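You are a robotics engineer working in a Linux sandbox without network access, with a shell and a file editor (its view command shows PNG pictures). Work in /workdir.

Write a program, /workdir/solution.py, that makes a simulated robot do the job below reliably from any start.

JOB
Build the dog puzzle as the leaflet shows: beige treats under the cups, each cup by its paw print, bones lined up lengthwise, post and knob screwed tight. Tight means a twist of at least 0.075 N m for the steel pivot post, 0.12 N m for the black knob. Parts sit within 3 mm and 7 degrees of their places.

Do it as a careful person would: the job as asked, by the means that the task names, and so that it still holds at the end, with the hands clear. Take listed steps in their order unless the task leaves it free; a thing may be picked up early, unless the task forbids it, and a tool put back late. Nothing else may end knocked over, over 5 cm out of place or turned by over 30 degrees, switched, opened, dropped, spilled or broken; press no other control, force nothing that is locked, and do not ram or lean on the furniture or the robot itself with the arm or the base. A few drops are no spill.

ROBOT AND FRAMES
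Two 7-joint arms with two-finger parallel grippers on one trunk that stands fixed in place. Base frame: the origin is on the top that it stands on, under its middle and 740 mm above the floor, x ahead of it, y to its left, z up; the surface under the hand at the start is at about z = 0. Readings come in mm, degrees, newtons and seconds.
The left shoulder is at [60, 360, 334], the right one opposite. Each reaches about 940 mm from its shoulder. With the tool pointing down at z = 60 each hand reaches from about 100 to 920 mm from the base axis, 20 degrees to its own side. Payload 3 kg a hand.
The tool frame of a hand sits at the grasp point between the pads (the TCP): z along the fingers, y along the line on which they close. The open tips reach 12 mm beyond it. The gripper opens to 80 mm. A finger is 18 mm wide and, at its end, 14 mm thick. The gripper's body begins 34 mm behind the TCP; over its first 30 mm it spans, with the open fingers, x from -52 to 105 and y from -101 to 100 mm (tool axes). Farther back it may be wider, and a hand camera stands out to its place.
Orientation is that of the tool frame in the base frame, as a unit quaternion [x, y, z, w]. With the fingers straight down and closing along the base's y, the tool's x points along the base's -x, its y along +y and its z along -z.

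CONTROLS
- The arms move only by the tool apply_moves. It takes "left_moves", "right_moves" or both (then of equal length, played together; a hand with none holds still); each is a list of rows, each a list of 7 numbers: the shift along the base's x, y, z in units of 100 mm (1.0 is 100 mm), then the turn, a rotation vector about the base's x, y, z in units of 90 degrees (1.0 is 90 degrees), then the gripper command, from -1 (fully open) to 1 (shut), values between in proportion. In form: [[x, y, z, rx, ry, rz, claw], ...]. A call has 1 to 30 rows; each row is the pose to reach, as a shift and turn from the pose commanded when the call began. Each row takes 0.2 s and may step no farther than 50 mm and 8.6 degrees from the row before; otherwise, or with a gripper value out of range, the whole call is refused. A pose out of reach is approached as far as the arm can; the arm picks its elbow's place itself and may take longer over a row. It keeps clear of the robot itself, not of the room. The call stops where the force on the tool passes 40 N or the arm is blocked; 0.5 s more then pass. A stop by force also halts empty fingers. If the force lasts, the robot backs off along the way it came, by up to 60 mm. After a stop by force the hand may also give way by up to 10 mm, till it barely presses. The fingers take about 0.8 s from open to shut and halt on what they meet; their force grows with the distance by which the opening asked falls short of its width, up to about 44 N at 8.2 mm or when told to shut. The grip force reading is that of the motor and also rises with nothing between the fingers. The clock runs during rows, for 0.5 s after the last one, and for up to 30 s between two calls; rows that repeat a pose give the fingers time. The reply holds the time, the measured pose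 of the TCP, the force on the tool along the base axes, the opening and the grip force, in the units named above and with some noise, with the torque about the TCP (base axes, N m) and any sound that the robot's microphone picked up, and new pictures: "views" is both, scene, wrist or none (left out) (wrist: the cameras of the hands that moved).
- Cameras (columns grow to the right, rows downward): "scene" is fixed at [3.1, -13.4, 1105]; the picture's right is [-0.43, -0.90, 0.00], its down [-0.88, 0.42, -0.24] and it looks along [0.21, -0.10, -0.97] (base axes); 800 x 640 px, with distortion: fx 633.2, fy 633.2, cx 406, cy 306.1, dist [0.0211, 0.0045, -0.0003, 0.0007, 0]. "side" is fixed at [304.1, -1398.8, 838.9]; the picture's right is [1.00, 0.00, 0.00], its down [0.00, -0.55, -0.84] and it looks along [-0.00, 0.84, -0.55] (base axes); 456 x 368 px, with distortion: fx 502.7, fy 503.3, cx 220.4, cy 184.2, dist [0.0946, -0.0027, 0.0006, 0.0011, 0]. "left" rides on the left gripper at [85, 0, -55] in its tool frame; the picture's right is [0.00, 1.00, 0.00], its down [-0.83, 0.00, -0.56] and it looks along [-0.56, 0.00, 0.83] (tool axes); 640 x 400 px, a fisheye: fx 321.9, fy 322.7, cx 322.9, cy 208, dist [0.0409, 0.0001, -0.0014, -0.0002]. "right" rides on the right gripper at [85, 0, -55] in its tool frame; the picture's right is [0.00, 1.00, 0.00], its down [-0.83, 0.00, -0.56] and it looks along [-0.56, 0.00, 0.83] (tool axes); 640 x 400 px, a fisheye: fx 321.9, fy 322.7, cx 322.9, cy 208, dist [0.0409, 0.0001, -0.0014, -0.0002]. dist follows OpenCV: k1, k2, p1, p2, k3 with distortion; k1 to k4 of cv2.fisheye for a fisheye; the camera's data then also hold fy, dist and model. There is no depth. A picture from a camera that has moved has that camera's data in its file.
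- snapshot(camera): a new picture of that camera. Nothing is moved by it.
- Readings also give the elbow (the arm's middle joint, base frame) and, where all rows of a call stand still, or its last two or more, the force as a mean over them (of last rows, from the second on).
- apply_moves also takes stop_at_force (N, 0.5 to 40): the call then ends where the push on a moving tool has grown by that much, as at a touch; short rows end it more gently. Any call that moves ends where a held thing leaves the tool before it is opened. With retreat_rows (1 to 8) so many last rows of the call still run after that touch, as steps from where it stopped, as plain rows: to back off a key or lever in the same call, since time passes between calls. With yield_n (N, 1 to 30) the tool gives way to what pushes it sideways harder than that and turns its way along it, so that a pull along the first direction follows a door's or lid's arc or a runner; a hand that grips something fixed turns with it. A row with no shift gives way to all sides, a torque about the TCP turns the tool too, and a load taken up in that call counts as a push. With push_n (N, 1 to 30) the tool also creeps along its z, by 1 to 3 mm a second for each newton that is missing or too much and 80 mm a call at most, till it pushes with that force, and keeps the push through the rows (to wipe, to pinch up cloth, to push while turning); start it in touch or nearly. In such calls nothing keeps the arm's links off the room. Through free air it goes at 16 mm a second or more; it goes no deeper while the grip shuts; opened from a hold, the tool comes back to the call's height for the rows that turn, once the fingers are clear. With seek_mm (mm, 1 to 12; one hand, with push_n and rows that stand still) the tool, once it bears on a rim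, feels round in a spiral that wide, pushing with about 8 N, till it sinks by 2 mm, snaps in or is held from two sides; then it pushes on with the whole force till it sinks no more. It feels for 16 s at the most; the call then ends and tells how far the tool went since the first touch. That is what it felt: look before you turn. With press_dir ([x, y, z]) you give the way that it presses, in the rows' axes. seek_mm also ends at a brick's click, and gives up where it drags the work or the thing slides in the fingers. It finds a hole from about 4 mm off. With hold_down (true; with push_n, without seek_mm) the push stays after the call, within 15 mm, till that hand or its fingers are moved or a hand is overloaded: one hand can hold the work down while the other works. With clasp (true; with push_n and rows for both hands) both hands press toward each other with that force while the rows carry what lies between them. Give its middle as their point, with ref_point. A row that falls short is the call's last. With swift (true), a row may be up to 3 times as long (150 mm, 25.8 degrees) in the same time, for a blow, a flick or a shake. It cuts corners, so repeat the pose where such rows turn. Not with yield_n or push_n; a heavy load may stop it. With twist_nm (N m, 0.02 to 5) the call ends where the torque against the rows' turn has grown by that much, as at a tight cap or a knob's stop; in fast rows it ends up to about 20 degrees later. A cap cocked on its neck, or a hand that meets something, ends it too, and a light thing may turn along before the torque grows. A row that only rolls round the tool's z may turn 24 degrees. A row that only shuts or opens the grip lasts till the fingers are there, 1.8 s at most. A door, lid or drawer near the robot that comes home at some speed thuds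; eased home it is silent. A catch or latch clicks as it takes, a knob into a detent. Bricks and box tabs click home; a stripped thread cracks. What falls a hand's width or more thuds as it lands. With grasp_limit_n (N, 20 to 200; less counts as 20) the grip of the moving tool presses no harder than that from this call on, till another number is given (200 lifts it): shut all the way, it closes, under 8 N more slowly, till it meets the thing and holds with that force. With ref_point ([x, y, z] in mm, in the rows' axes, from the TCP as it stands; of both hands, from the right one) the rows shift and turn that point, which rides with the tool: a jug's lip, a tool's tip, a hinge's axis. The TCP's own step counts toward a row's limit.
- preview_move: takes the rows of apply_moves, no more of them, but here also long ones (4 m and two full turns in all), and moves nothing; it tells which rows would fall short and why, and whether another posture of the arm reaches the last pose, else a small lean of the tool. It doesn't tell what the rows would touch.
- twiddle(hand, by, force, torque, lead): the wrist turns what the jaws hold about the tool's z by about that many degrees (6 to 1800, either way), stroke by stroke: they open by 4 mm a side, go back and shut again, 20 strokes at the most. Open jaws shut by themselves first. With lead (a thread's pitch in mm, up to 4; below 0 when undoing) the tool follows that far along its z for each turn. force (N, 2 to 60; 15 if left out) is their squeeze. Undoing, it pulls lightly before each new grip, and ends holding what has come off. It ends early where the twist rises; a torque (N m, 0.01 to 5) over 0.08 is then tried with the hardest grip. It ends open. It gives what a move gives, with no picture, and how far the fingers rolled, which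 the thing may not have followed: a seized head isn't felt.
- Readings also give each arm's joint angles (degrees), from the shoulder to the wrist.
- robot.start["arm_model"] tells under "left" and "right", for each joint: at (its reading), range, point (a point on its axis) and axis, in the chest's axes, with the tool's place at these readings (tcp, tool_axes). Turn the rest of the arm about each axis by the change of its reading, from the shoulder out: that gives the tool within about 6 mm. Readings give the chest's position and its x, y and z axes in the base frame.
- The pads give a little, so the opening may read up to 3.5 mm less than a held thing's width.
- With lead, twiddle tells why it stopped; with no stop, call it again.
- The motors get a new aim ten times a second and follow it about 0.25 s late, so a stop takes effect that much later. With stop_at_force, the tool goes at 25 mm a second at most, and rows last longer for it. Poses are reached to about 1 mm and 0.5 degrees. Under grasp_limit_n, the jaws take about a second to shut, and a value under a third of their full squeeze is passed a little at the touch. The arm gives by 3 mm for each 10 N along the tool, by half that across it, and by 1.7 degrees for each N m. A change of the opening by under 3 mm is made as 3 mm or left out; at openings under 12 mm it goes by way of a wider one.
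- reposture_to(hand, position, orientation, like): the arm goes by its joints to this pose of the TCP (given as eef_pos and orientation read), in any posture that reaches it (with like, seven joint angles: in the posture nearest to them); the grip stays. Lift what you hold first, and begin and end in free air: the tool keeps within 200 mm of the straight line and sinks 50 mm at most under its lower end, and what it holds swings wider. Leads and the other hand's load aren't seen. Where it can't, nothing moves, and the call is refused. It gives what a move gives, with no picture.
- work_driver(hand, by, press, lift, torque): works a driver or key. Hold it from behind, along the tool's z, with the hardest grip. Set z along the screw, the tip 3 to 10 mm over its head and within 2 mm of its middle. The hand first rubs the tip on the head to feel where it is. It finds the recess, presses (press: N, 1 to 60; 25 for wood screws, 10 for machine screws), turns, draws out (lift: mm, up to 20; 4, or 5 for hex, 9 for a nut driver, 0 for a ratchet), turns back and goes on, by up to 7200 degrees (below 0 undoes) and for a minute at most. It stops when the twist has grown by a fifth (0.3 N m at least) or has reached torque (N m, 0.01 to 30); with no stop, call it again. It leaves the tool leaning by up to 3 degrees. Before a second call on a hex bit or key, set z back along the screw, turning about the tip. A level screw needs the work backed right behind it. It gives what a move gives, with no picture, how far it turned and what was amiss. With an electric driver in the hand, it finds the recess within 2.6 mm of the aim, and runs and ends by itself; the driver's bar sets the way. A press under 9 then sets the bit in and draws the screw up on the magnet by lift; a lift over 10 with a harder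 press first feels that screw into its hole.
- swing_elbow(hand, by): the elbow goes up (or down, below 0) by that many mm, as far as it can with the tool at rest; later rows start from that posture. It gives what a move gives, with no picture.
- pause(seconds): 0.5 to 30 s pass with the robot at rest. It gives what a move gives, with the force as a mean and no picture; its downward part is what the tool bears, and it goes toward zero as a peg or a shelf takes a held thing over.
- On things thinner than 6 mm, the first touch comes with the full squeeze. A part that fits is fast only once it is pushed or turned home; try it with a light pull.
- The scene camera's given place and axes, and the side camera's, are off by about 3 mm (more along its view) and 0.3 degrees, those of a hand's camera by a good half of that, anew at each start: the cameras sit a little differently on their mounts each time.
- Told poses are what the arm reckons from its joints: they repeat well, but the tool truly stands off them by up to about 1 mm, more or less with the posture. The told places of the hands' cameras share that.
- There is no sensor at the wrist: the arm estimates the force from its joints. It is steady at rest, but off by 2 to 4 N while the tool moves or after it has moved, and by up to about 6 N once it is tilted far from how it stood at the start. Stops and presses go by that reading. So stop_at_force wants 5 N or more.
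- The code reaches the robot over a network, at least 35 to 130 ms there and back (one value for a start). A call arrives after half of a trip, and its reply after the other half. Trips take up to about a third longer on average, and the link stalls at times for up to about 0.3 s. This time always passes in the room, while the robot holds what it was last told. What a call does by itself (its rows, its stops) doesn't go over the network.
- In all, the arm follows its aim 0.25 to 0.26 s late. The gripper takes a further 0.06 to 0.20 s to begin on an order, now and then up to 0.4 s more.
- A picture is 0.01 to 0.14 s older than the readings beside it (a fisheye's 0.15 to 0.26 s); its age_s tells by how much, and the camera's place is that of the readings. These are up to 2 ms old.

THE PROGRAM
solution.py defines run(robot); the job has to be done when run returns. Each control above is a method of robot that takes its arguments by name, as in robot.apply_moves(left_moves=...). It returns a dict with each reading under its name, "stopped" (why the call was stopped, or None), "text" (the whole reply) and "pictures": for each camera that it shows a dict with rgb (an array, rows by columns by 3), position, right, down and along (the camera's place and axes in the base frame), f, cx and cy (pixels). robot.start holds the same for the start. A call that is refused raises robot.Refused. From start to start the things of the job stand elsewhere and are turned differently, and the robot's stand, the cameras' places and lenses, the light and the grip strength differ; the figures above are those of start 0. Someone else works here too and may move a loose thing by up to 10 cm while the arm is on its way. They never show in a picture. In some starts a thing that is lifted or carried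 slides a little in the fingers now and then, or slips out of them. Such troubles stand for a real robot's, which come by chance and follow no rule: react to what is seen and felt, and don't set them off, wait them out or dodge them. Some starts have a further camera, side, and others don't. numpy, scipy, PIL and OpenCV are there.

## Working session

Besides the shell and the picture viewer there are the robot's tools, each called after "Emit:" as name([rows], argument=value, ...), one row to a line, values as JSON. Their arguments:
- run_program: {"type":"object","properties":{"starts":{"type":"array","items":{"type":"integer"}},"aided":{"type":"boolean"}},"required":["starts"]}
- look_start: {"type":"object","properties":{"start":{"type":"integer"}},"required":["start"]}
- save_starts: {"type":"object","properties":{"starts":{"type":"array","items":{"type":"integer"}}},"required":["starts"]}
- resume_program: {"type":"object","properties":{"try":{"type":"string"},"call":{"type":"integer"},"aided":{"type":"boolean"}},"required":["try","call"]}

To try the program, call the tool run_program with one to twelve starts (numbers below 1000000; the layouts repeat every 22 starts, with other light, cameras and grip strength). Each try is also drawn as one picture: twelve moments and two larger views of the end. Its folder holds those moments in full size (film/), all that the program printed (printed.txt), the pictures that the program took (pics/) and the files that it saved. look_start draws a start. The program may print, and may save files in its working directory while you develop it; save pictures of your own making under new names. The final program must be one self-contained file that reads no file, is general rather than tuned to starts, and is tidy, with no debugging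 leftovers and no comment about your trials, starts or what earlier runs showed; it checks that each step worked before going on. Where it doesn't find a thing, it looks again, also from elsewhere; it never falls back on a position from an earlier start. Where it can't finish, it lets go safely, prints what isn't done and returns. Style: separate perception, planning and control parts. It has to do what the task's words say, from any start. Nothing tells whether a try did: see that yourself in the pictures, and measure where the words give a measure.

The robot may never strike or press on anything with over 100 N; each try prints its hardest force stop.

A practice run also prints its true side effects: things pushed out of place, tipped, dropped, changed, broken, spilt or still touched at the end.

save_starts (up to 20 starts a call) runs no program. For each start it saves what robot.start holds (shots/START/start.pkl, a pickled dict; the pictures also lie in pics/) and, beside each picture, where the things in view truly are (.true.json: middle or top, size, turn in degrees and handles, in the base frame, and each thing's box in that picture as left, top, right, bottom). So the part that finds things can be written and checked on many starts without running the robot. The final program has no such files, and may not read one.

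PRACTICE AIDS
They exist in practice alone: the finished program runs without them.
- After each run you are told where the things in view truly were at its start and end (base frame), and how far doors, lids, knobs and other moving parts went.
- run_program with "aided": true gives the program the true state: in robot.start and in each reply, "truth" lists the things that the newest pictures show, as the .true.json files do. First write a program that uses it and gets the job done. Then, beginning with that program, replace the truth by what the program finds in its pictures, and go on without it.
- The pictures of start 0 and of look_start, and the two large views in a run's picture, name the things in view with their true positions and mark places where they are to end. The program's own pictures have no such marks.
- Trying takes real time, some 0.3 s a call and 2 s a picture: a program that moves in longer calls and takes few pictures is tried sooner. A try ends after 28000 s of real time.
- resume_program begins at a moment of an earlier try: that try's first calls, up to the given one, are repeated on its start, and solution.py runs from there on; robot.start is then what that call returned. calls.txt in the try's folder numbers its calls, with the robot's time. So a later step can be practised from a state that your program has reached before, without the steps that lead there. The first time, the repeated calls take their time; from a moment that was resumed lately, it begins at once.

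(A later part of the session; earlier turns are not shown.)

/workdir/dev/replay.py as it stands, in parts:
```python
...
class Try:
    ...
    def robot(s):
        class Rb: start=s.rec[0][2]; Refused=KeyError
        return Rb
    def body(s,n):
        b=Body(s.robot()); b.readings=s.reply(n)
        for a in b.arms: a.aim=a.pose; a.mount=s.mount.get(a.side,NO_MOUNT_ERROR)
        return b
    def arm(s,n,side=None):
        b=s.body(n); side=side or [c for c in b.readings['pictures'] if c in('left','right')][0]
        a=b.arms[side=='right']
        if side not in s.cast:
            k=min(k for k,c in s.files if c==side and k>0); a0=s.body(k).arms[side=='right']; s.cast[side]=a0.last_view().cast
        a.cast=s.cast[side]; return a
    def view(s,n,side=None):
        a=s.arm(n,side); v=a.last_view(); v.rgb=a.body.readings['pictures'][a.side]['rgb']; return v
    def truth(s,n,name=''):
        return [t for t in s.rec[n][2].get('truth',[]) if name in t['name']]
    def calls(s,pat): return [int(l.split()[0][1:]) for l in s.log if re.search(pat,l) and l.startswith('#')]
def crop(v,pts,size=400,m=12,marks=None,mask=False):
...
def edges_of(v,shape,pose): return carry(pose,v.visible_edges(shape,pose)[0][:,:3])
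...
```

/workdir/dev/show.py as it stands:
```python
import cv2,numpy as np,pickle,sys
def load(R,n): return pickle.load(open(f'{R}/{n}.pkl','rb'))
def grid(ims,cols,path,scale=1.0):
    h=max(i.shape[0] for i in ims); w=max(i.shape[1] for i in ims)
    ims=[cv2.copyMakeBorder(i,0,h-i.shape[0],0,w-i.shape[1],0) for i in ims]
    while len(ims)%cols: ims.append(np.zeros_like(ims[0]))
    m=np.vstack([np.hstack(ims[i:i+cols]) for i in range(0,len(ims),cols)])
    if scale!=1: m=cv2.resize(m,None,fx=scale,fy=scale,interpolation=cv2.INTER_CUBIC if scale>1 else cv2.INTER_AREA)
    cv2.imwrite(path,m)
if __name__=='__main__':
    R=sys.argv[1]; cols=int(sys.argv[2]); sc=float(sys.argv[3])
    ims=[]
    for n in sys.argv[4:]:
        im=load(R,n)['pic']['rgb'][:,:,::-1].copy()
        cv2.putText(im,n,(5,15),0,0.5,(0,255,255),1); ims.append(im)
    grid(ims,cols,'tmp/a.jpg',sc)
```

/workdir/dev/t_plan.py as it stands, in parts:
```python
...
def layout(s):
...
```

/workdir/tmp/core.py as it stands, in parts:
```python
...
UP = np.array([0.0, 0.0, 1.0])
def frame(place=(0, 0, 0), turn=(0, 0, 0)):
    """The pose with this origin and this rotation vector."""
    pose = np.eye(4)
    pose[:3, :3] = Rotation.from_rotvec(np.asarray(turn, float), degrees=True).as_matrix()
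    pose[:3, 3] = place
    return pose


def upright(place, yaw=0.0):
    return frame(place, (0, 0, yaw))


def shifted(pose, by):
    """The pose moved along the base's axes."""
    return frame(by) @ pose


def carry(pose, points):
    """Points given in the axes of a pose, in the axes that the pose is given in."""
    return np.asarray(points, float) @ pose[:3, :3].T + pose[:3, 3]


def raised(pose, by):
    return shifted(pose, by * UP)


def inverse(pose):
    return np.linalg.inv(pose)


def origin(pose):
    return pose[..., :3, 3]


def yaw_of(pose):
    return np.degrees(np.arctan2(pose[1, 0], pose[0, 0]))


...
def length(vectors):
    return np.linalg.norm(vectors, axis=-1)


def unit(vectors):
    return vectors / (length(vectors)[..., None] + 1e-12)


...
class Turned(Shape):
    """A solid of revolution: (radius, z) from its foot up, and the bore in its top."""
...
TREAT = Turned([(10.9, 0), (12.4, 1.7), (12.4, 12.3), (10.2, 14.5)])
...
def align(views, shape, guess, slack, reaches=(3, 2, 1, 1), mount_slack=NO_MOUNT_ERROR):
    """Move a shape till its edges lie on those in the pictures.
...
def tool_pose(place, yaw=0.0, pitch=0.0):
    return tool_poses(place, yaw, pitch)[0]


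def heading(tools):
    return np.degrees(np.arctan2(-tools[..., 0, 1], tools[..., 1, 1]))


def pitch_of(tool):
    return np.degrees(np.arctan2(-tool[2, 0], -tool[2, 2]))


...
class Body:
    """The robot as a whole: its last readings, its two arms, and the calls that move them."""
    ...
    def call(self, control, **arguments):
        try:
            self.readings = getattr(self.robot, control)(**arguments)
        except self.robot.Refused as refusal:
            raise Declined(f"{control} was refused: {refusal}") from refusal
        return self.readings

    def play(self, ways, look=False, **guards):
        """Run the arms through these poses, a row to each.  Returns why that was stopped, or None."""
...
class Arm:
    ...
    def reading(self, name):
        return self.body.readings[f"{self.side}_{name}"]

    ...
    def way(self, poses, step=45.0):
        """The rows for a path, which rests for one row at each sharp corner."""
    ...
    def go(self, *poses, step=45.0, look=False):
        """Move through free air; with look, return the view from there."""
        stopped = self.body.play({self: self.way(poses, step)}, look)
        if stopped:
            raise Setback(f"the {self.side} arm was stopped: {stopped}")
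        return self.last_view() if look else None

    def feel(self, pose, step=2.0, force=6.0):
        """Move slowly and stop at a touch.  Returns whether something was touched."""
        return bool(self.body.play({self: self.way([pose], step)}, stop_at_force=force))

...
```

View /workdir/tmp/a.jpg

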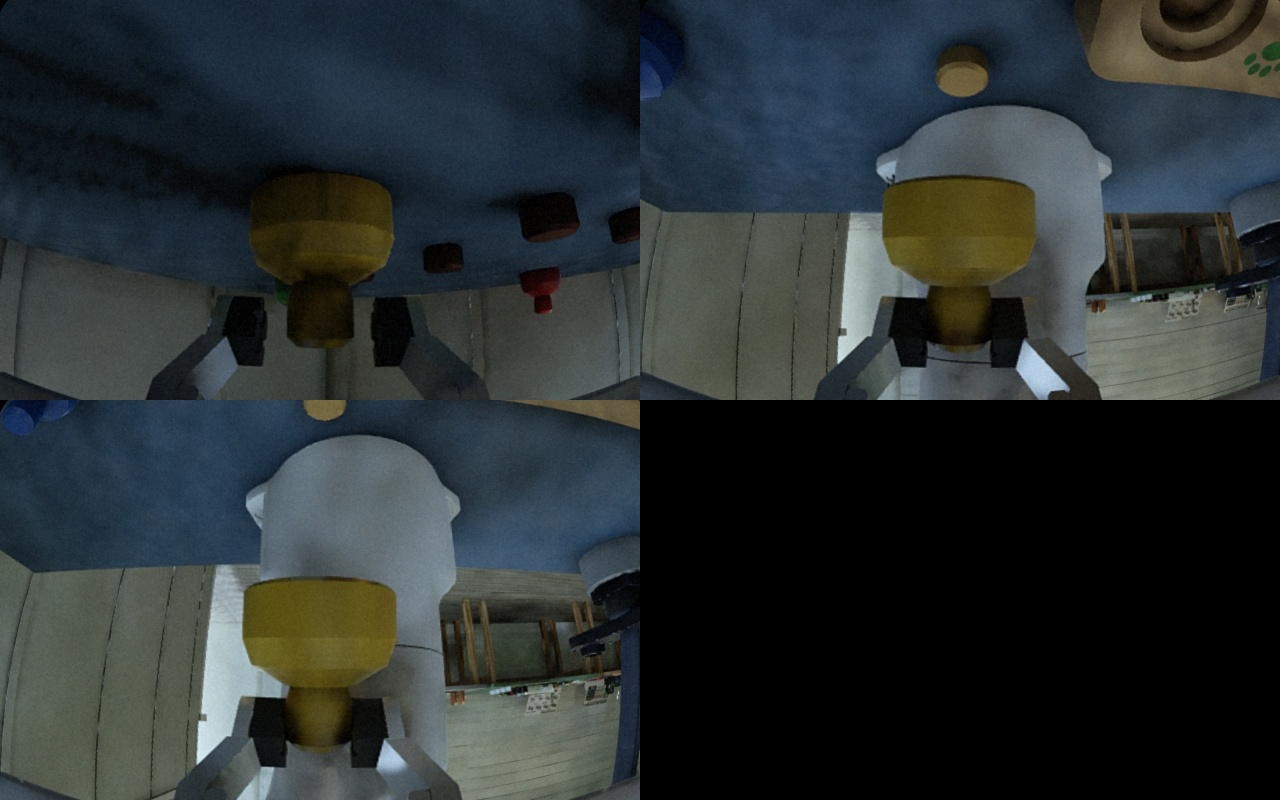

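```bash
cd /workdir && python3 - <<'E'
import sys; sys.path.insert(0,'dev')
from replay import *
T=Try('024_start9')
for n in range(81,89):
    if not isinstance(T.rec[n][2],dict) or T.rec[n][0]=='preview_move': print(n,T.rec[n][0]); continue
    a=T.body(n).arms[1]
    for t in T.truth(n,'yellow'):
        c=np.array(t['centre'])
        print(n,T.rec[n][0],t['name'],c,t.get('tilt'),carry(inverse(a.pose),c), origin(a.pose),heading(a.pose),pitch_of(a.pose),a.width)
E
grep -h " held " runs/02[34]*/log.txt runs/01[78]*/log.txt | awk '{gsub(/[\[\]]/,""); print $4,$5,$6,$7,$8,$9,$10,$11}' | python3 -c "
import sys,numpy as np
a=np.loadtxt(sys.stdin); np.set_printoptions(precision=2,suppress=True); print(len(a)); print(np.percentile(a,[0,2,10,50,90,98,100],axis=0))"
```

```text
81 apply_moves yellow hiding cup [463. 345.  26.] 0 [ 8.58  0.02 21.36] [460.1 340.1  48.3] 60.0211803850485 36.20839985372643 20.7
82 apply_moves yellow hiding cup [463. 345.  55.] 0 [ 8.25 -0.54 21.93] [459.5 339.9  77.6] 59.97398781538772 35.87241804856863 20.7
83 apply_moves yellow hiding cup [462. 345. 100.] 1 [ 8.08  0.46 22.17] [459.2 339.2 122.7] 59.94337832429179 35.81788626516421 20.7
84 reposture_to yellow hiding cup [461. 345. 149.] 0 [ 8.88  0.1  21.97] [458.3 340.  172. ] 59.97398781538772 35.87241804856863 20.7
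85 reposture_to yellow hiding cup [355. 377. 119.] 19 [ 9.02 -0.41 21.91] [353.6 378.7 142.6] 113.2854731174932 17.25989810912652 20.7
86 reposture_to yellow hiding cup [176. 389. 154.] 7 [10.39 -0.1  20.25] [179.4 388.9 176.5] -180.0 35.746842130479955 20.7
87 reposture_to yellow hiding cup [177. 388. 104.] 12 [11.78  0.25 18.52] [178.4 388.3 125.9] 179.92658348570538 36.10901239120041 20.7
88 apply_moves yellow hiding cup [177. 388. 103.] 12 [12.2   0.05 18.83] [178.2 388.1 125.4] 179.92642343035584 36.0000564763989 20.7ValueError: could not convert string to float: 'stopped'

The above exception was the direct cause of the following exception:

Traceback (most recent call last):
  File "<string>", line 3, in <module>
    a=np.loadtxt(sys.stdin); np.set_printoptions(precision=2,suppress=True); print(len(a)); print(np.percentile(a,[0,2,10,50,90,98,100],axis=0))
ValueError: could not convert string 'stopped' to float64 at row 10, column 1.
```

```bash
cd /workdir && grep -l "left the tool" runs/*/log.txt runs/*/printed.txt runs/*/calls.txt 2>/dev/null; grep -h "SLIP\|left the tool" runs/*/log.txt runs/*/printed.txt | cut -c1-250 | head; for d in runs/01[5-9]* runs/02*; do echo -n "$(basename $d):$(grep -c ' grip ' $d/log.txt) "; done; echo; grep -h "^#.* t[0-9]* held \[" runs/02[34]*/log.txt runs/01[78]*/log.txt | tr -d '[]' | awk '{print $4,$5,$6,$7,$8,$9,$10,$11}' | python3 -c "
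import sys,numpy as np
a=np.loadtxt(sys.stdin); np.set_printoptions(precision=2,suppress=True); print(len(a)); print(np.percentile(a,[0,2,10,50,90,98,100],axis=0))"
```

```text
runs/008_start2/printed.txt
stopped in row 10 (left hand): the held thing left the tool; the commanded pose is now the measured one
red hidi w21.4 f24.0 [1 t15.2 d[  9.   49.  -58.8] tilt1 w0.0 stopped in row 10 (left hand): the held thing left the tool; the commanded pose is now the measured one None]
015_start10:11 016_start10: 017_start10:18 018_start10:1 019_start10:1 020_start9:0 021_start10:0 022_start4:3 023_start2:19 023_start3:19 023_start4:18 023_start5:19 024_start12:7 024_start19:16 024_start26:20 024_start9:19 
160
[[-1.4  -0.6  -4.9  -0.3  -1.4  -0.6   0.26  0.52]
 [-0.7  -0.5  -2.31 -0.2  -1.   -0.18  0.35  0.54]
 [-0.1  -0.2  -1.11 -0.1  -0.8   0.    0.58  0.57]
 [ 0.4  -0.   -0.3  -0.    0.05  0.    0.8   0.7 ]
 [ 0.9   0.41  0.6   0.1   1.1   0.    0.91  0.85]
 [ 1.28  0.7   1.6   0.2   2.06  0.28  0.96  0.97]
 [ 1.6   1.    2.4   0.3   2.4   0.5   0.99  0.98]]grep: runs/016_start10/log.txt: No such file or directory
```

```bash
cd /workdir && cat > tmp/rest.py <<'E'
import sys; sys.path.insert(0,'dev')
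from replay import *
TOP=Turned([(12.4,12.3),(10.2,14.5)])
from collections import defaultdict
D=defaultdict(list)
for d in sorted(glob.glob('runs/02[34]*'))+glob.glob('runs/017*'):
    T=Try(os.path.basename(d))
    for l in T.log:
        m=re.match(r'#(\d+) t\d+ rest (\D+) \[(.*)\] (\S+) (\S+) (\S+)',l)
        if not m: continue
        n=int(m[1]); D[m[2].split()[-1] if 'treat' not in m[2] else m[2]].append([*map(float,m[3].split()),float(m[4]),float(m[5]),float(m[6])])
        if 'treat' in m[2]:
            v=T.view(n); a=T.arm(n)
            ts=sorted(T.truth(n,m[2].split()[0]),key=lambda t:length(np.array(t['centre'][:2])-origin(a.pose)[:2]))
            if not ts: continue
            c=np.array(ts[0]['centre'],float); p=upright(c-7.5*UP)
            f=align([v],TOP,p,(2,2,1,0,0,0))
            # the same place before the treat was put in
            k=max(k for k in T.calls(r' held \[') if k<n); v0=T.view(k)
            D['top '+m[2]].append([*(origin(f.pose)-origin(p)),0,f.support,f.shown])
for k,v in D.items():
    v=np.array(v); print(k,len(v),'sup',np.percentile(v[:,4],[0,10,50]),'shown',v[:,5].min().round(2),'xy max',length(v[:,:2]).max().round(1),'z',v[:,2].min().round(1),v[:,2].max().round(1),'yaw',abs(v[:,3]).max())
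E
python3 tmp/rest.py
```

```text
beige treat 33 sup [0.31 0.56 0.69] shown 1.0 xy max 3.7 z -2.8 3.0 yaw 0.0
top beige treat 33 sup [0.47 0.55 0.66] shown 1.0 xy max 2.0 z -0.0 1.6 yaw 0.0
cup 32 sup [0.64 0.66 0.7 ] shown 1.0 xy max 1.2 z -1.6 1.1 yaw 0.0
post 8 sup [0.46 0.52 0.62] shown 1.0 xy max 2.5 z -6.2 -0.6 yaw 0.0
spacer 8 sup [0.58 0.61 0.67] shown 1.0 xy max 2.1 z -0.9 0.1 yaw 0.0
bone 21 sup [0.66 0.71 0.76] shown 0.86 xy max 1.3 z -1.3 1.8 yaw 0.92
brown treat 28 sup [0.41 0.49 0.65] shown 1.0 xy max 2.4 z -2.1 2.6 yaw 0.0
top brown treat 28 sup [0.09 0.4  0.69] shown 1.0 xy max 2.1 z -0.2 2.5 yaw 0.0
collar 7 sup [0.75 0.8  0.85] shown 1.0 xy max 2.2 z -3.7 -2.1 yaw 0.0
knob 6 sup [0.78 0.8  0.83] shown 1.0 xy max 0.9 z 0.1 1.2 yaw 0.0
```

```bash
cd /workdir && cat > tmp/rest2.py <<'E'
import sys; sys.path.insert(0,'dev')
from replay import *
TOP=Turned([(12.4,12.3),(10.2,14.5)])
out=[]
for d in sorted(glob.glob('runs/02[34]*'))+glob.glob('runs/017*'):
    T=Try(os.path.basename(d))
    for l in T.log:
        m=re.match(r'#(\d+) t\d+ rest (\D+) \[(.*)\] (\S+) (\S+) (\S+)',l)
        if not m or 'treat' not in m[2]: continue
        n=int(m[1]); v=T.view(n); a=T.arm(n)
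        ts=sorted(T.truth(n,m[2].split()[0]),key=lambda t:length(np.array(t['centre'][:2])-origin(a.pose)[:2]))
        c=np.array(ts[0]['centre'],float); p=upright(c-7.5*UP)
        f=align([v],TOP,p,(2,2,1,0,0,0))
        out.append((f.support,d[-12:],n,crop(v,carry(p,TREAT.skin),250,20,[edges_of(v,TOP,f.pose)[::2]])))
out.sort(key=lambda o:o[0]); print([o[:3] for o in out[:10]])
grid([o[3] for o in out[:10]],5,'tmp/a.jpg')
E
python3 tmp/rest2.py
```

```text
[(np.float64(0.0875), 's/023_start5', 300), (np.float64(0.325), 's/023_start4', 323), (np.float64(0.4), '/024_start26', 332), (np.float64(0.4), '/024_start26', 384), (np.float64(0.4625), 's/024_start9', 358), (np.float64(0.475), '/024_start26', 38), (np.float64(0.5), '/024_start26', 76), (np.float64(0.5125), 's/023_start3', 290), (np.float64(0.525), 's/023_start4', 274), (np.float64(0.525), '/017_start10', 63)]
```

View /workdir/tmp/a.jpg

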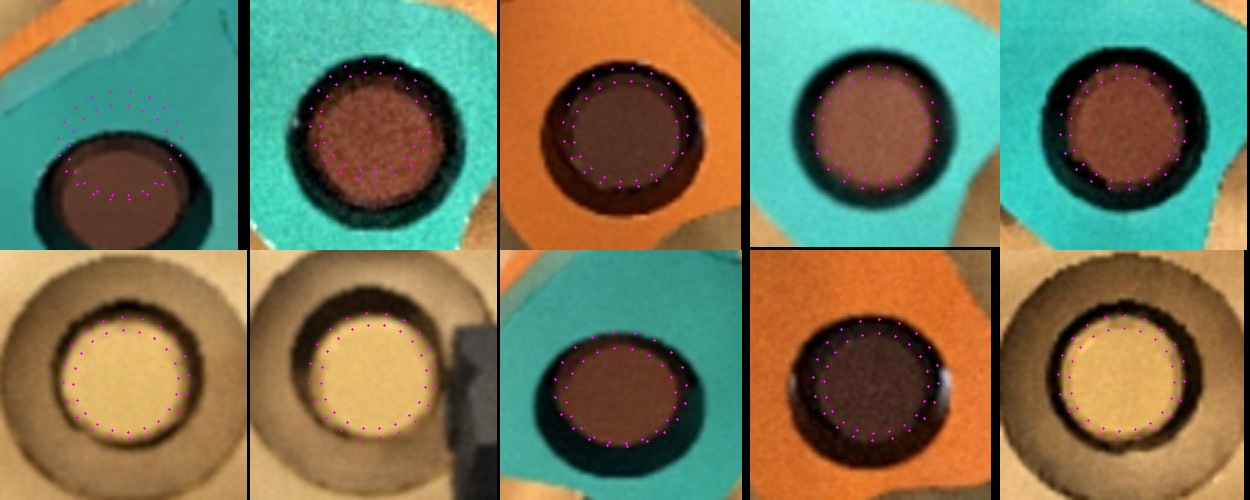

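```bash
cd /workdir && grep -h "REFUSED" runs/02[234]*/log.txt | cut -d' ' -f3- | sed 's/[0-9]\+/N/g' | sort | uniq -c | sort -rn | head; for d in runs/02[34]*; do echo "$(basename $d) refused $(grep -c REFUSED $d/log.txt) of $(grep -c reposture $d/calls.txt)  $(grep END $d/log.txt)"; done; grep -n -B2 -A8 "REFUSED" runs/024_start12/log.txt | cut -c1-170 | head -40
```

```text
     17 REFUSED reposture_to it found no way there; nothing moved
023_start2 refused 0 of 84  #362 t1045 END real 1220.20 cpu 69.40
023_start3 refused 0 of 82  #349 t844 END real 1015.64 cpu 68.12
023_start4 refused 2 of 93  #379 t930 END real 1142.93 cpu 107.56
023_start5 refused 2 of 90  #360 t889 END real 1043.34 cpu 77.33
024_start12 refused 4 of 62  #234 t473 END real 475.88 cpu 145.53
024_start19 refused 0 of 57  #261 t586 END real 542.14 cpu 91.84
024_start26 refused 2 of 103  #444 t1101 END real 1160.62 cpu 188.19
024_start9 refused 6 of 103  #418 t1157 END real 1353.90 cpu 405.78
15-#42 t111 STEP 1 beige treat
16-#42 t111 plan beige treat [193.9 508.2 0.0] left 22.04 30.00 Grip(width=25, pitch=-31, offset=0.0, side=0.0, skew=0.0) [-151.2 49.4 90.1 166.2 -58.1 76.1 31.5] 30.00 d
17:#47 t128 REFUSED reposture_to it found no way there; nothing moved
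18:#50 t130 REFUSED reposture_to it found no way there; nothing moved
19:#53 t132 REFUSED reposture_to it found no way there; nothing moved
20:#56 t136 REFUSED reposture_to it found no way there; nothing moved
21-#56 t136 PRINT the left arm has no clear way
22-#59 t140 plan beige treat [193.9 508.2 0.0] left 28.12 -150.00 Grip(width=25, pitch=8, offset=0.0, side=0.0, skew=0.0) [-87.5 12.7 49.9 157.0 154.0 -25.1 17.0] 45.00 d
23-#63 t168 seen [194.4 508.0 0.0] 0.64 0.52 False
24-#66 t172 bottom [194.9 508.2 0.7] 0.96 1.00 [2.5 0.4 16.1]
25-#67 t174 grip 22.40 18.50
26-#71 t180 held [0.2 0.2 -3.5] [-0.0 0.4 0.0] 0.78 0.73 22.30
27-#71 t180 base board [0.8 -0.3 -0.2] 0.13 0.99 0.34
28-#74 t183 lower False 0.21 [-0.3 0.8 0.2] [1.0 0.1 -0.9]
```

```bash
cd /workdir && cat > dev/e13.py <<'E'

def run(robot):
    import pickle
    rec=pickle.load(open('/workdir/runs/024_start9/rec.pkl','rb'))
    now=robot.start; robot.start=rec[0][2]; b=Body(robot); b.readings=now; a=b.arms[1]; a.aim=a.pose; a.opening=0
    kw=dict(rec[86][1]); kw['position']=[215,398,176]
    b.call('reposture_to',**rec[85][1]); b.call('reposture_to',**kw); a.aim=tool_pose((215,398,176),180,36)
    a.go(a.aim,look=True)
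    d=unit(np.array([105.,27,0])); base=np.array([60.,360,0])
    def cup():
        t=[t for t in b.readings['truth'] if 'yellow' in t['name']][0]; c=np.array(t['centre'],float)
        return c,t['tilt']
    for foot in (17,25,35,50,75,100,130,160,200):
        a.go(tool_pose(base+d*146+(foot+48)*UP,180,36),step=15,look=foot==17)
        c,t0=cup(); out=[]
        for r in range(136,105,-3):
            s=b.play({a:a.way([tool_pose(base+d*r+(foot+48)*UP,180,36)],3)})
            c,t=cup(); F=a.reading('wrist_force')
            out.append(f'{length((c-base)[:2])-25:.0f}:{t}/{F[0]:.0f}')
            if s or abs(t-t0)>=2: break
        print(foot,' '.join(out),s or '')
        a.go(tool_pose(base+d*146+(foot+48)*UP,180,36),step=15)
E
cat tmp/core.py dev/e13.py > solution.py; echo "def note(*a): pass" >> solution.py; python3 -c "import solution"; sed -n 82,87p runs/024_start9/calls.txt | cut -c1-150
```

```text
82 202.0 s apply_moves
83 203.0 s apply_moves
84 204.4 s reposture_to
85 206.6 s reposture_to
86 208.9 s reposture_to
87 209.8 s reposture_to
```

Emit:
resume_program(try="024_start9", call=84, aided=true)

```text
start 9: the program ran to its end; ended at 302 s after 94 calls; force stops 0; side effects: puzzle cup yellow is still touched; picture: runs/025_start9/film.png
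truly, at the start (base frame, mm): puzzle board middle [284.0, 186.0, 15.0], turned 96.0 degrees; beige dog treat middle [165.0, 387.0, 8.0], turned -107.0 degrees; red hiding cup middle [351.0, 670.0, 26.0], turned 18.0 degrees; beige dog treat middle [314.0, 522.0, 8.0], turned 87.0 degrees; blue hiding cup middle [211.0, 555.0, 26.0], turned -111.0 degrees; beige dog treat middle [272.0, 395.0, 8.0], turned 32.0 degrees; yellow hiding cup middle [463.0, 346.0, 26.0], turned 100.0 degrees; beige dog treat middle [239.0, 448.0, 8.0], turned -70.0 degrees; green hiding cup middle [595.0, 529.0, 26.0], turned -156.0 degrees; orange treat bone middle [122.0, -106.0, 11.0], turned -98.0 degrees; brown dog treat middle [381.0, 392.0, 8.0], turned -105.0 degrees; brown dog treat middle [438.0, 451.0, 8.0], turned 166.0 degrees; teal treat bone middle [322.0, -114.0, 11.0], turned -111.0 degrees; brown dog treat middle [501.0, 463.0, 8.0], turned -94.0 degrees; brown dog treat middle [324.0, 441.0, 8.0], turned 28.0 degrees; white cover bone middle [431.0, -178.0, 8.0], turned -79.0 degrees
truly, at the end (base frame, mm): puzzle board middle [284.0, 186.0, 15.0], turned 96.0 degrees; beige dog treat middle [166.0, 387.0, 8.0], turned -107.0 degrees; red hiding cup middle [351.0, 670.0, 26.0], turned 18.0 degrees; beige dog treat middle [339.0, 69.0, 22.0], turned -94.0 degrees; blue hiding cup middle [211.0, 555.0, 26.0], turned -111.0 degrees; beige dog treat middle [255.0, 60.0, 22.0], turned -73.0 degrees; yellow hiding cup middle [200.0, 396.0, 225.0], turned -143.0 degrees; beige dog treat middle [313.0, 312.0, 22.0], turned -56.0 degrees; green hiding cup middle [595.0, 529.0, 26.0], turned -156.0 degrees; orange treat bone middle [122.0, -106.0, 11.0], turned -98.0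 degrees; brown dog treat middle [381.0, 392.0, 8.0], turned -105.0 degrees; brown dog treat middle [438.0, 451.0, 8.0], turned 166.0 degrees; teal treat bone middle [322.0, -114.0, 11.0], turned -111.0 degrees; brown dog treat middle [501.0, 463.0, 8.0], turned -94.0 degrees; brown dog treat middle [324.0, 441.0, 8.0], turned 28.0 degrees; white cover bone middle [431.0, -178.0, 8.0], turned -79.0 degrees
17 105:0/2 102:0/2 99:0/2 96:0/1 94:1/3 93:5/4 
25 106:3/2 104:3/2 100:3/2 97:3/1 95:3/3 94:5/5 
35 106:5/2 105:5/1 100:5/2 98:5/3 95:5/2 94:6/5 94:7/5 
50 107:7/2 105:7/3 101:7/3 99:7/2 96:7/2 94:8/6 94:8/6 94:8/6 the arm fell short
75 108:8/1 105:8/2 102:8/2 99:8/3 96:8/1 94:8/2 93:8/6 93:9/6 the arm fell short
100 108:8/1 106:8/2 102:8/0 99:8/1 96:8/1 94:9/3 93:9/5 93:10/6 the arm fell short
130 108:9/2 105:9/1 102:9/1 99:9/0 97:9/1 94:9/2 93:10/6 92:15/7 
160 109:14/2 107:14/1 104:14/2 101:14/2 99:15/2 95:14/3 93:15/2 89:14/2 86:14/3 83:15/1 81:14/0 
200 110:14/2 107:14/3 104:14/2 101:14/2 98:15/1 96:14/1 93:14/2 89:14/3 86:14/2 82:14/2 79:14/0
```

```bash
cd /workdir
cat > dev/e13.py <<'E'

def run(robot):
    import pickle
    rec=pickle.load(open('/workdir/runs/024_start9/rec.pkl','rb'))
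    now=robot.start; robot.start=rec[0][2]; b=Body(robot); b.readings=now; a=b.arms[1]; a.aim=a.pose; a.opening=0
    kw=dict(rec[86][1]); kw['position']=[215,398,176]
    b.call('reposture_to',**rec[85][1]); b.call('reposture_to',**kw); a.aim=tool_pose((215,398,176),180,36)
    d=unit(np.array([105.,27,0])); base=np.array([60.,360,0])
    P=lambda r,foot: tool_pose(base+d*(r+6.5)+(foot+48)*UP,180,36)
    a.go(P(140,75),look=True)
    def st(w):
        t=[t for t in b.readings['truth'] if 'yellow' in t['name']][0]; c=np.array(t['centre'],float)
        u=min((t for t in b.readings['truth'] if 'beige' in t['name']),key=lambda t:t['centre'][0]); e=np.array(u['centre'],float)
        print(w,f'cup r{length((c-base)[:2]):.1f} z{c[2]-25.5:.0f} t{t["tilt"]} treat r{length((e-base)[:2]):.1f} {e} t{u["tilt"]} F',a.reading('wrist_force'))
    st('hover')
    for r in (123,):
        a.go(P(r,22),step=10); st('above')
        print(a.feel(P(r,2),1.5,5)); st('touch')
        for k in range(4):
            s=b.play({a:a.way([shifted(a.aim,4*d)],2)},push_n=4,press_dir=[0,0,-1]); st('drag')
        a.go(raised(a.aim,20),step=10); st('up')
E
cat tmp/core.py dev/e13.py > solution.py; echo "def note(*a): pass" >> solution.py; python3 -c "import solution"
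```

```text
(no output)
```

Emit:
resume_program(try="024_start9", call=84, aided=true)

```text
start 9: the program ran to its end; ended at 220 s after 10 calls; force stops 0; side effects: puzzle cup yellow is still touched; picture: runs/026_start9/film.png
truly, at the start (base frame, mm): puzzle board middle [284.0, 186.0, 15.0], turned 96.0 degrees; beige dog treat middle [165.0, 387.0, 8.0], turned -107.0 degrees; red hiding cup middle [351.0, 670.0, 26.0], turned 18.0 degrees; beige dog treat middle [314.0, 522.0, 8.0], turned 87.0 degrees; blue hiding cup middle [211.0, 555.0, 26.0], turned -111.0 degrees; beige dog treat middle [272.0, 395.0, 8.0], turned 32.0 degrees; yellow hiding cup middle [463.0, 346.0, 26.0], turned 100.0 degrees; beige dog treat middle [239.0, 448.0, 8.0], turned -70.0 degrees; green hiding cup middle [595.0, 529.0, 26.0], turned -156.0 degrees; orange treat bone middle [122.0, -106.0, 11.0], turned -98.0 degrees; brown dog treat middle [381.0, 392.0, 8.0], turned -105.0 degrees; brown dog treat middle [438.0, 451.0, 8.0], turned 166.0 degrees; teal treat bone middle [322.0, -114.0, 11.0], turned -111.0 degrees; brown dog treat middle [501.0, 463.0, 8.0], turned -94.0 degrees; brown dog treat middle [324.0, 441.0, 8.0], turned 28.0 degrees; white cover bone middle [431.0, -178.0, 8.0], turned -79.0 degrees
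truly, at the end (base frame, mm): puzzle board middle [284.0, 186.0, 15.0], turned 96.0 degrees; beige dog treat middle [164.0, 387.0, 8.0], turned -107.0 degrees; red hiding cup middle [351.0, 670.0, 26.0], turned 18.0 degrees; blue hiding cup middle [211.0, 555.0, 26.0], turned -111.0 degrees; beige dog treat middle [255.0, 60.0, 22.0], turned -73.0 degrees; yellow hiding cup middle [192.0, 395.0, 55.0], turned -138.0 degrees; beige dog treat middle [313.0, 312.0, 22.0], turned -56.0 degrees; green hiding cup middle [595.0, 529.0, 26.0], turned -156.0 degrees; orange treat bone middle [122.0, -106.0, 11.0], turned -98.0 degrees; brown dog treat middle [381.0, 392.0, 8.0], turned -105.0 degrees; brown dog treat middle [438.0, 451.0, 8.0], turned 166.0 degrees; teal treat bone middle [322.0, -114.0, 11.0], turned -111.0 degrees; brown dog treat middle [501.0, 463.0, 8.0], turned -94.0 degrees; brown dog treat middle [324.0, 441.0, 8.0], turned 28.0 degrees; white cover bone middle [431.0, -178.0, 8.0], turned -79.0 degrees; grey spacer middle [470.0, 183.0, 8.0], turned -32.0 degrees
hover cup r140.2 z74 t0 treat r108.4 [165. 387.   8.] t0 F [1.5, -1.1, -0.7]
above cup r123.0 z20 t0 treat r108.4 [165. 387.   8.] t0 F [0.8, -1.3, 0.2]
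True
touch cup r123.9 z14 t1 treat r108.4 [165. 387.   7.] t0 F [1.3, -2.2, -2.0]
drag cup r127.1 z14 t4 treat r108.4 [165. 387.   7.] t0 F [1.2, -1.2, 4.1]
drag cup r129.3 z12 t8 treat r108.4 [165. 387.   7.] t0 F [0.9, -0.4, 4.9]
drag cup r133.4 z12 t10 treat r108.4 [165. 387.   7.] t0 F [0.5, -1.3, 1.9]
drag cup r136.6 z12 t11 treat r108.4 [165. 387.   7.] t0 F [-0.9, 0.1, -0.8]
up cup r135.6 z30 t11 treat r107.4 [164. 387.   8.] t0 F [0.2, -1.3, -0.8]
```

```bash
cd /workdir && python3 - <<'E'
s=open('dev/e13.py').read()
s=s[:s.index("    for r in (123,)")]+'''    for r in (121,120,119,118):
        a.go(P(r+3,24),step=10); a.go(P(r,18),step=3); st('above')
        hit=a.feel(P(r,2),1.5,5); st(f'{r} touch {hit}')
        a.go(shifted(a.aim,8*d),step=2); st('drag')
        a.go(raised(a.aim,20),step=10)
        u=min((t for t in b.readings['truth'] if 'beige' in t['name']),key=lambda t:t['centre'][0])
        if u['centre'][0]>167: break
'''
open('dev/e13.py','w').write(s)
E
cat tmp/core.py dev/e13.py > solution.py; echo "def note(*a): pass" >> solution.py; python3 -c "import solution"
```

```text
(no output)
```

Emit:
resume_program(try="024_start9", call=84, aided=true)

```text
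start 9: the program ran to its end; ended at 237 s after 23 calls; force stops 0; side effects: puzzle cup yellow is still touched; picture: runs/027_start9/film.png
truly, at the start (base frame, mm): puzzle board middle [284.0, 186.0, 15.0], turned 96.0 degrees; beige dog treat middle [165.0, 387.0, 8.0], turned -107.0 degrees; red hiding cup middle [351.0, 670.0, 26.0], turned 18.0 degrees; beige dog treat middle [314.0, 522.0, 8.0], turned 87.0 degrees; blue hiding cup middle [211.0, 555.0, 26.0], turned -111.0 degrees; beige dog treat middle [272.0, 395.0, 8.0], turned 32.0 degrees; yellow hiding cup middle [463.0, 346.0, 26.0], turned 100.0 degrees; beige dog treat middle [239.0, 448.0, 8.0], turned -70.0 degrees; green hiding cup middle [595.0, 529.0, 26.0], turned -156.0 degrees; orange treat bone middle [122.0, -106.0, 11.0], turned -98.0 degrees; brown dog treat middle [381.0, 392.0, 8.0], turned -105.0 degrees; brown dog treat middle [438.0, 451.0, 8.0], turned 166.0 degrees; teal treat bone middle [322.0, -114.0, 11.0], turned -111.0 degrees; brown dog treat middle [501.0, 463.0, 8.0], turned -94.0 degrees; brown dog treat middle [324.0, 441.0, 8.0], turned 28.0 degrees; white cover bone middle [431.0, -178.0, 8.0], turned -79.0 degrees
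truly, at the end (base frame, mm): puzzle board middle [284.0, 186.0, 15.0], turned 96.0 degrees; beige dog treat middle [164.0, 385.0, 7.0], turned -107.0 degrees; red hiding cup middle [351.0, 670.0, 26.0], turned 18.0 degrees; blue hiding cup middle [211.0, 555.0, 26.0], turned -111.0 degrees; beige dog treat middle [255.0, 60.0, 22.0], turned -73.0 degrees; yellow hiding cup middle [182.0, 392.0, 59.0], turned -141.0 degrees; beige dog treat middle [313.0, 312.0, 22.0], turned -56.0 degrees; green hiding cup middle [595.0, 529.0, 26.0], turned -156.0 degrees; orange treat bone middle [122.0, -106.0, 11.0], turned -98.0 degrees; brown dog treat middle [381.0, 392.0, 8.0], turned -105.0 degrees; brown dog treat middle [438.0, 451.0, 8.0], turned 166.0 degrees; teal treat bone middle [322.0, -114.0, 11.0], turned -111.0 degrees; brown dog treat middle [501.0, 463.0, 8.0], turned -94.0 degrees; brown dog treat middle [324.0, 441.0, 8.0], turned 28.0 degrees; white cover bone middle [431.0, -178.0, 8.0], turned -79.0 degrees; grey spacer middle [470.0, 183.0, 8.0], turned -32.0 degrees
hover cup r140.4 z74 t0 treat r108.4 [165. 387.   8.] t0 F [0.4, -1.2, -0.1]
above cup r122.0 z18 t0 treat r108.4 [165. 387.   8.] t0 F [1.3, -1.0, 0.4]
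121 touch True cup r122.0 z14 t2 treat r107.4 [164. 387.   7.] t0 F [1.8, -0.1, -1.5]
drag cup r129.3 z14 t2 treat r107.2 [164. 386.   8.] t0 F [1.0, -1.6, -0.5]
above cup r121.0 z18 t2 treat r108.2 [165. 386.   8.] t0 F [2.1, -0.9, 0.3]
120 touch True cup r120.1 z14 t2 treat r107.2 [164. 386.   7.] t0 F [2.2, -0.6, 0.4]
drag cup r128.3 z14 t2 treat r108.2 [165. 386.   8.] t0 F [1.6, -0.5, -1.1]
above cup r121.0 z20 t2 treat r108.2 [165. 386.   8.] t0 F [5.5, 0.3, 2.4]
119 touch True cup r119.1 z14 t1 treat r107.2 [164. 386.   7.] t0 F [0.5, -0.9, 2.4]
drag cup r127.3 z14 t1 treat r107.2 [164. 386.   8.] t0 F [0.7, -1.2, 0.4]
above cup r120.1 z18 t1 treat r107.2 [164. 386.   8.] t0 F [2.6, 0.0, 0.7]
118 touch True cup r119.1 z14 t1 treat r107.0 [164. 385.   7.] t0 F [2.5, -0.1, 0.6]
drag cup r126.1 z14 t1 treat r107.0 [164. 385.   7.] t0 F [0.3, -0.4, 0.3]
```

```bash
cd /workdir && python3 - <<'E'
s=open('dev/e13.py').read()
s=s[:s.index("    for r in (121,")]+'''    t=np.cross(UP,d)
    def Q(r,s,z,th):
        foot=base+d*r+z*UP
        return frame(foot+s*t,th*d)@frame(-foot)@P(r,z)
    R=122
    a.go(Q(R,-14,75,20),step=10); st('tilted')
    a.go(Q(R,-14,25,20),step=10); st('above')
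    print(a.feel(Q(R,-14,13.5,20),1.5,5)); st('down')
    for s in (-6,2,10,18):
        print(a.feel(Q(R,s,13.5,20),2,5)); st(f's{s}')
    print(a.feel(Q(R,14,3,0),2,5)); st('level')
    a.go(Q(R+45,14,3,0),step=8); st('slid')
    a.go(raised(a.aim,40),step=10); st('up')
'''
open('dev/e13.py','w').write(s)
E
cat tmp/core.py dev/e13.py > solution.py; echo "def note(*a): pass" >> solution.py; python3 -c "import solution"
```

```text
(no output)
```

Emit:
resume_program(try="024_start9", call=84, aided=true)

```text
start 9: the program crashed; ended at 225 s after 12 calls; force stops 0; side effects: puzzle cup yellow is still touched; picture: runs/028_start9/film.png
truly, at the start (base frame, mm): puzzle board middle [284.0, 186.0, 15.0], turned 96.0 degrees; beige dog treat middle [165.0, 387.0, 8.0], turned -107.0 degrees; red hiding cup middle [351.0, 670.0, 26.0], turned 18.0 degrees; beige dog treat middle [314.0, 522.0, 8.0], turned 87.0 degrees; blue hiding cup middle [211.0, 555.0, 26.0], turned -111.0 degrees; beige dog treat middle [272.0, 395.0, 8.0], turned 32.0 degrees; yellow hiding cup middle [463.0, 346.0, 26.0], turned 100.0 degrees; beige dog treat middle [239.0, 448.0, 8.0], turned -70.0 degrees; green hiding cup middle [595.0, 529.0, 26.0], turned -156.0 degrees; orange treat bone middle [122.0, -106.0, 11.0], turned -98.0 degrees; brown dog treat middle [381.0, 392.0, 8.0], turned -105.0 degrees; brown dog treat middle [438.0, 451.0, 8.0], turned 166.0 degrees; teal treat bone middle [322.0, -114.0, 11.0], turned -111.0 degrees; brown dog treat middle [501.0, 463.0, 8.0], turned -94.0 degrees; brown dog treat middle [324.0, 441.0, 8.0], turned 28.0 degrees; white cover bone middle [431.0, -178.0, 8.0], turned -79.0 degrees
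truly, at the end (base frame, mm): puzzle board middle [284.0, 186.0, 15.0], turned 96.0 degrees; beige dog treat middle [171.0, 405.0, 8.0], turned -109.0 degrees; red hiding cup middle [351.0, 670.0, 26.0], turned 18.0 degrees; beige dog treat middle [339.0, 69.0, 22.0], turned -94.0 degrees; blue hiding cup middle [211.0, 555.0, 26.0], turned -111.0 degrees; beige dog treat middle [255.0, 60.0, 22.0], turned -73.0 degrees; yellow hiding cup middle [176.0, 404.0, 29.0], turned -140.0 degrees; beige dog treat middle [313.0, 312.0, 22.0], turned -56.0 degrees; green hiding cup middle [595.0, 529.0, 26.0], turned -156.0 degrees; orange treat bone middle [122.0, -106.0, 11.0], turned -98.0 degrees; brown dog treat middle [381.0, 392.0, 8.0], turned -105.0 degrees; brown dog treat middle [438.0, 451.0, 8.0], turned 166.0 degrees; teal treat bone middle [322.0, -114.0, 11.0], turned -111.0 degrees; brown dog treat middle [501.0, 463.0, 8.0], turned -94.0 degrees; brown dog treat middle [324.0, 441.0, 8.0], turned 28.0 degrees; white cover bone middle [431.0, -178.0, 8.0], turned -79.0 degrees
hover cup r140.4 z74 t0 treat r108.4 [165. 387.   8.] t0 F [1.4, -1.0, -1.0]
tilted cup r124.3 z74 t20 treat r108.4 [165. 387.   8.] t0 F [1.8, -0.9, -2.5]
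above cup r124.3 z24 t20 treat r108.4 [165. 387.   8.] t0 F [1.7, -0.6, -1.5]
True
down cup r124.4 z12 t20 treat r107.4 [164. 387.   8.] t0 F [3.2, -2.1, -0.3]
False
s-6 cup r123.3 z12 t20 treat r108.2 [164. 390.   7.] t0 F [0.8, -0.9, -0.3]
False
s2 cup r121.8 z12 t21 treat r111.6 [166. 395.   8.] t0 F [1.1, -2.8, -3.1]
False
s10 cup r121.6 z12 t21 treat r114.8 [168. 399.   8.] t0 F [0.3, -1.2, -2.1]
False
s18 cup r122.1 z12 t21 treat r119.2 [170. 406.   8.] t0 F [1.2, -0.4, -2.3]
False
level cup r122.6 z4 t4 treat r119.2 [170. 406.   8.] t0 F [2.0, -0.2, -0.7]
Traceback (most recent call last):
  File "solution.py", line 1923, in run
    a.go(Q(R+45,14,3,0),step=8); st('slid')
    ~~~~^^^^^^^^^^^^^^^^^^^^^^^
  File "solution.py", line 1391, in go
    raise Setback(f"the {self.side} arm was stopped: {stopped}")
<run_path>.Setback: the right arm was stopped: the arm fell short
```

```bash
cd /workdir && python3 - <<'E'
import sys; sys.path.insert(0,'dev')
from t_plan import *
for s in range(22):
    b,parts=layout(s); o=[]
    for p in parts:
        r=min(length(origin(p.pose)[:2]-c) for c in ((60,360),(60,-360)))
        r0=length(origin(p.pose)[:2])
        if r<175 or r0<130: o.append(f'{p.kind.name[:3]}{origin(p.pose)[:2].astype(int)}r{r:.0f}'+(f'/pole{r0:.0f}' if r0<130 else ''))
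    print(s,origin(b)[:2].astype(int),int(yaw_of(b)),*o)
st=pickle.load(open('shots/9/start.pkl','rb')); print(st['arm_model']['right']['range'],st['arm_model']['right']['point'][0],st['arm_model']['left']['point'][0])
for s in (0,4,12,31): 
    try: st=pickle.load(open(f'shots/{s}/start.pkl','rb')); print(s,st['arm_model']['left']['point'][0],st['chest position'])
    except Exception as e: print(e)
E
grep -h " rake \| plan .* cup.*\[.* 2.5\]" runs/02[34]*/log.txt | cut -c1-220; tail -3 runs/028_start9/calls.txt
```

```text
0 [ 318 -225] -89 bei[112   7]r357/pole112
1 [ 279 -220] -95
2 [ 279 -247] 91 bei[111 -55]r309/pole124
3 [ 300 -184] -86
4 [257 181] 89 bei[188 377]r129 bei[149 477]r147
5 [ 260 -185] -84 bei[117 -33]r332/pole122
6 [ 285 -228] -80 ora[ 111 -509]r157
7 [ 286 -121] -83 blu[147 216]r168 ora[ 181 -475]r167
8 [ 261 -222] -87 bei[69 73]r287/pole100
9 [284 186] 96 bei[165 387]r108
10 [305 -10] -89 bei[215 321]r160 blu[ 88 210]r153
11 [ 298 -208] -91 bei[43 71]r289/pole83 ora[ 189 -471]r170
12 [305 190] -89 bei[177 327]r122
13 [ 322 -186] -92
14 [ 321 -222] -87 ora[ 151 -487]r156
15 [ 324 -133] -88
16 [ 264 -210] 73 ora[ 122 -500]r153
17 [ 294 -219] -96
18 [277  81] -78 bei[200 409]r148
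19 [ 286 -190] -95
20 [323 -21] -92 bei[114 224]r146 bei[178 298]r133 ora[ 179 -256]r158
21 [ 303 -211] -100
[[-164.0, 164.0], [-99.0, 99.0], [-164.0, 164.0], [6.0, 174.0], [-164.0, 164.0], [-33.0, 179.0], [-209.0, 119.0]] [60.0, -360.0, 0.0] [60.0, 360.0, 0.0]
0 [60.0, 360.0, 0.0] [0.1, 0.1, 334.2]
4 [60.0, 360.0, 0.0] [0.0, 0.1, 333.9]
12 [60.0, 360.0, 0.0] [0.1, 0.0, 333.9]
[Errno 2] No such file or directory: 'shots/31/start.pkl'
#96 t222 plan yellow cup [469.9 283.7 0.0] right 24.87 90.00 Grip(width=22, pitch=30, offset=0, side=0.0, skew=0.0) [60.4 44.5 -3.8 90.7 45.5 25.4 -70.1] 165.00 [182.0 326.3 2.5]
#106 t251 rake [175.0 328.3 0.0] 0.61 [181.3 326.6 49.6] [10.4 -59.1 0.0]
#117 t265 plan yellow cup [470.5 284.4 0.0] right 24.39 105.00 Grip(width=22, pitch=30, offset=-7, side=0.0, skew=0.0) [56.9 45.2 -2.6 87.6 45.2 35.4 -84.5] 180.00 [181.2 326.6 2.5]
#127 t294 rake [174.7 327.8 0.0] 0.58 [188.6 325.5 50.4] [10.4 -59.1 0.0]
#76 t173 plan yellow cup [423.4 359.5 0.0] right 12.64 135.00 Grip(width=22, pitch=30, offset=0, side=0.0, skew=0.0) [58.2 61.6 -0.8 56.2 35.1 60.0 -94.4] 180.00 [193.7 378.3 2.5]
#88 t222 rake [186.5 377.3 0.0] 0.84 [193.3 377.8 50.0] [60.0 0.0 0.0]
#74 t161 plan yellow cup [463.7 345.0 0.0] right 35.14 60.00 Grip(width=22, pitch=36, offset=-7, side=0.0, skew=0.0) [59.9 50.4 0.2 88.1 -1.6 5.5 1.5] 180.00 [171.2 388.5 2.5]
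#88 t211 rake [164.1 387.0 0.0] 0.66 [177.2 388.6 50.9] [32.9 -12.0 0.0]
94 222.4 s apply_moves
95 224.6 s apply_moves
96 225.4 s apply_moves
```

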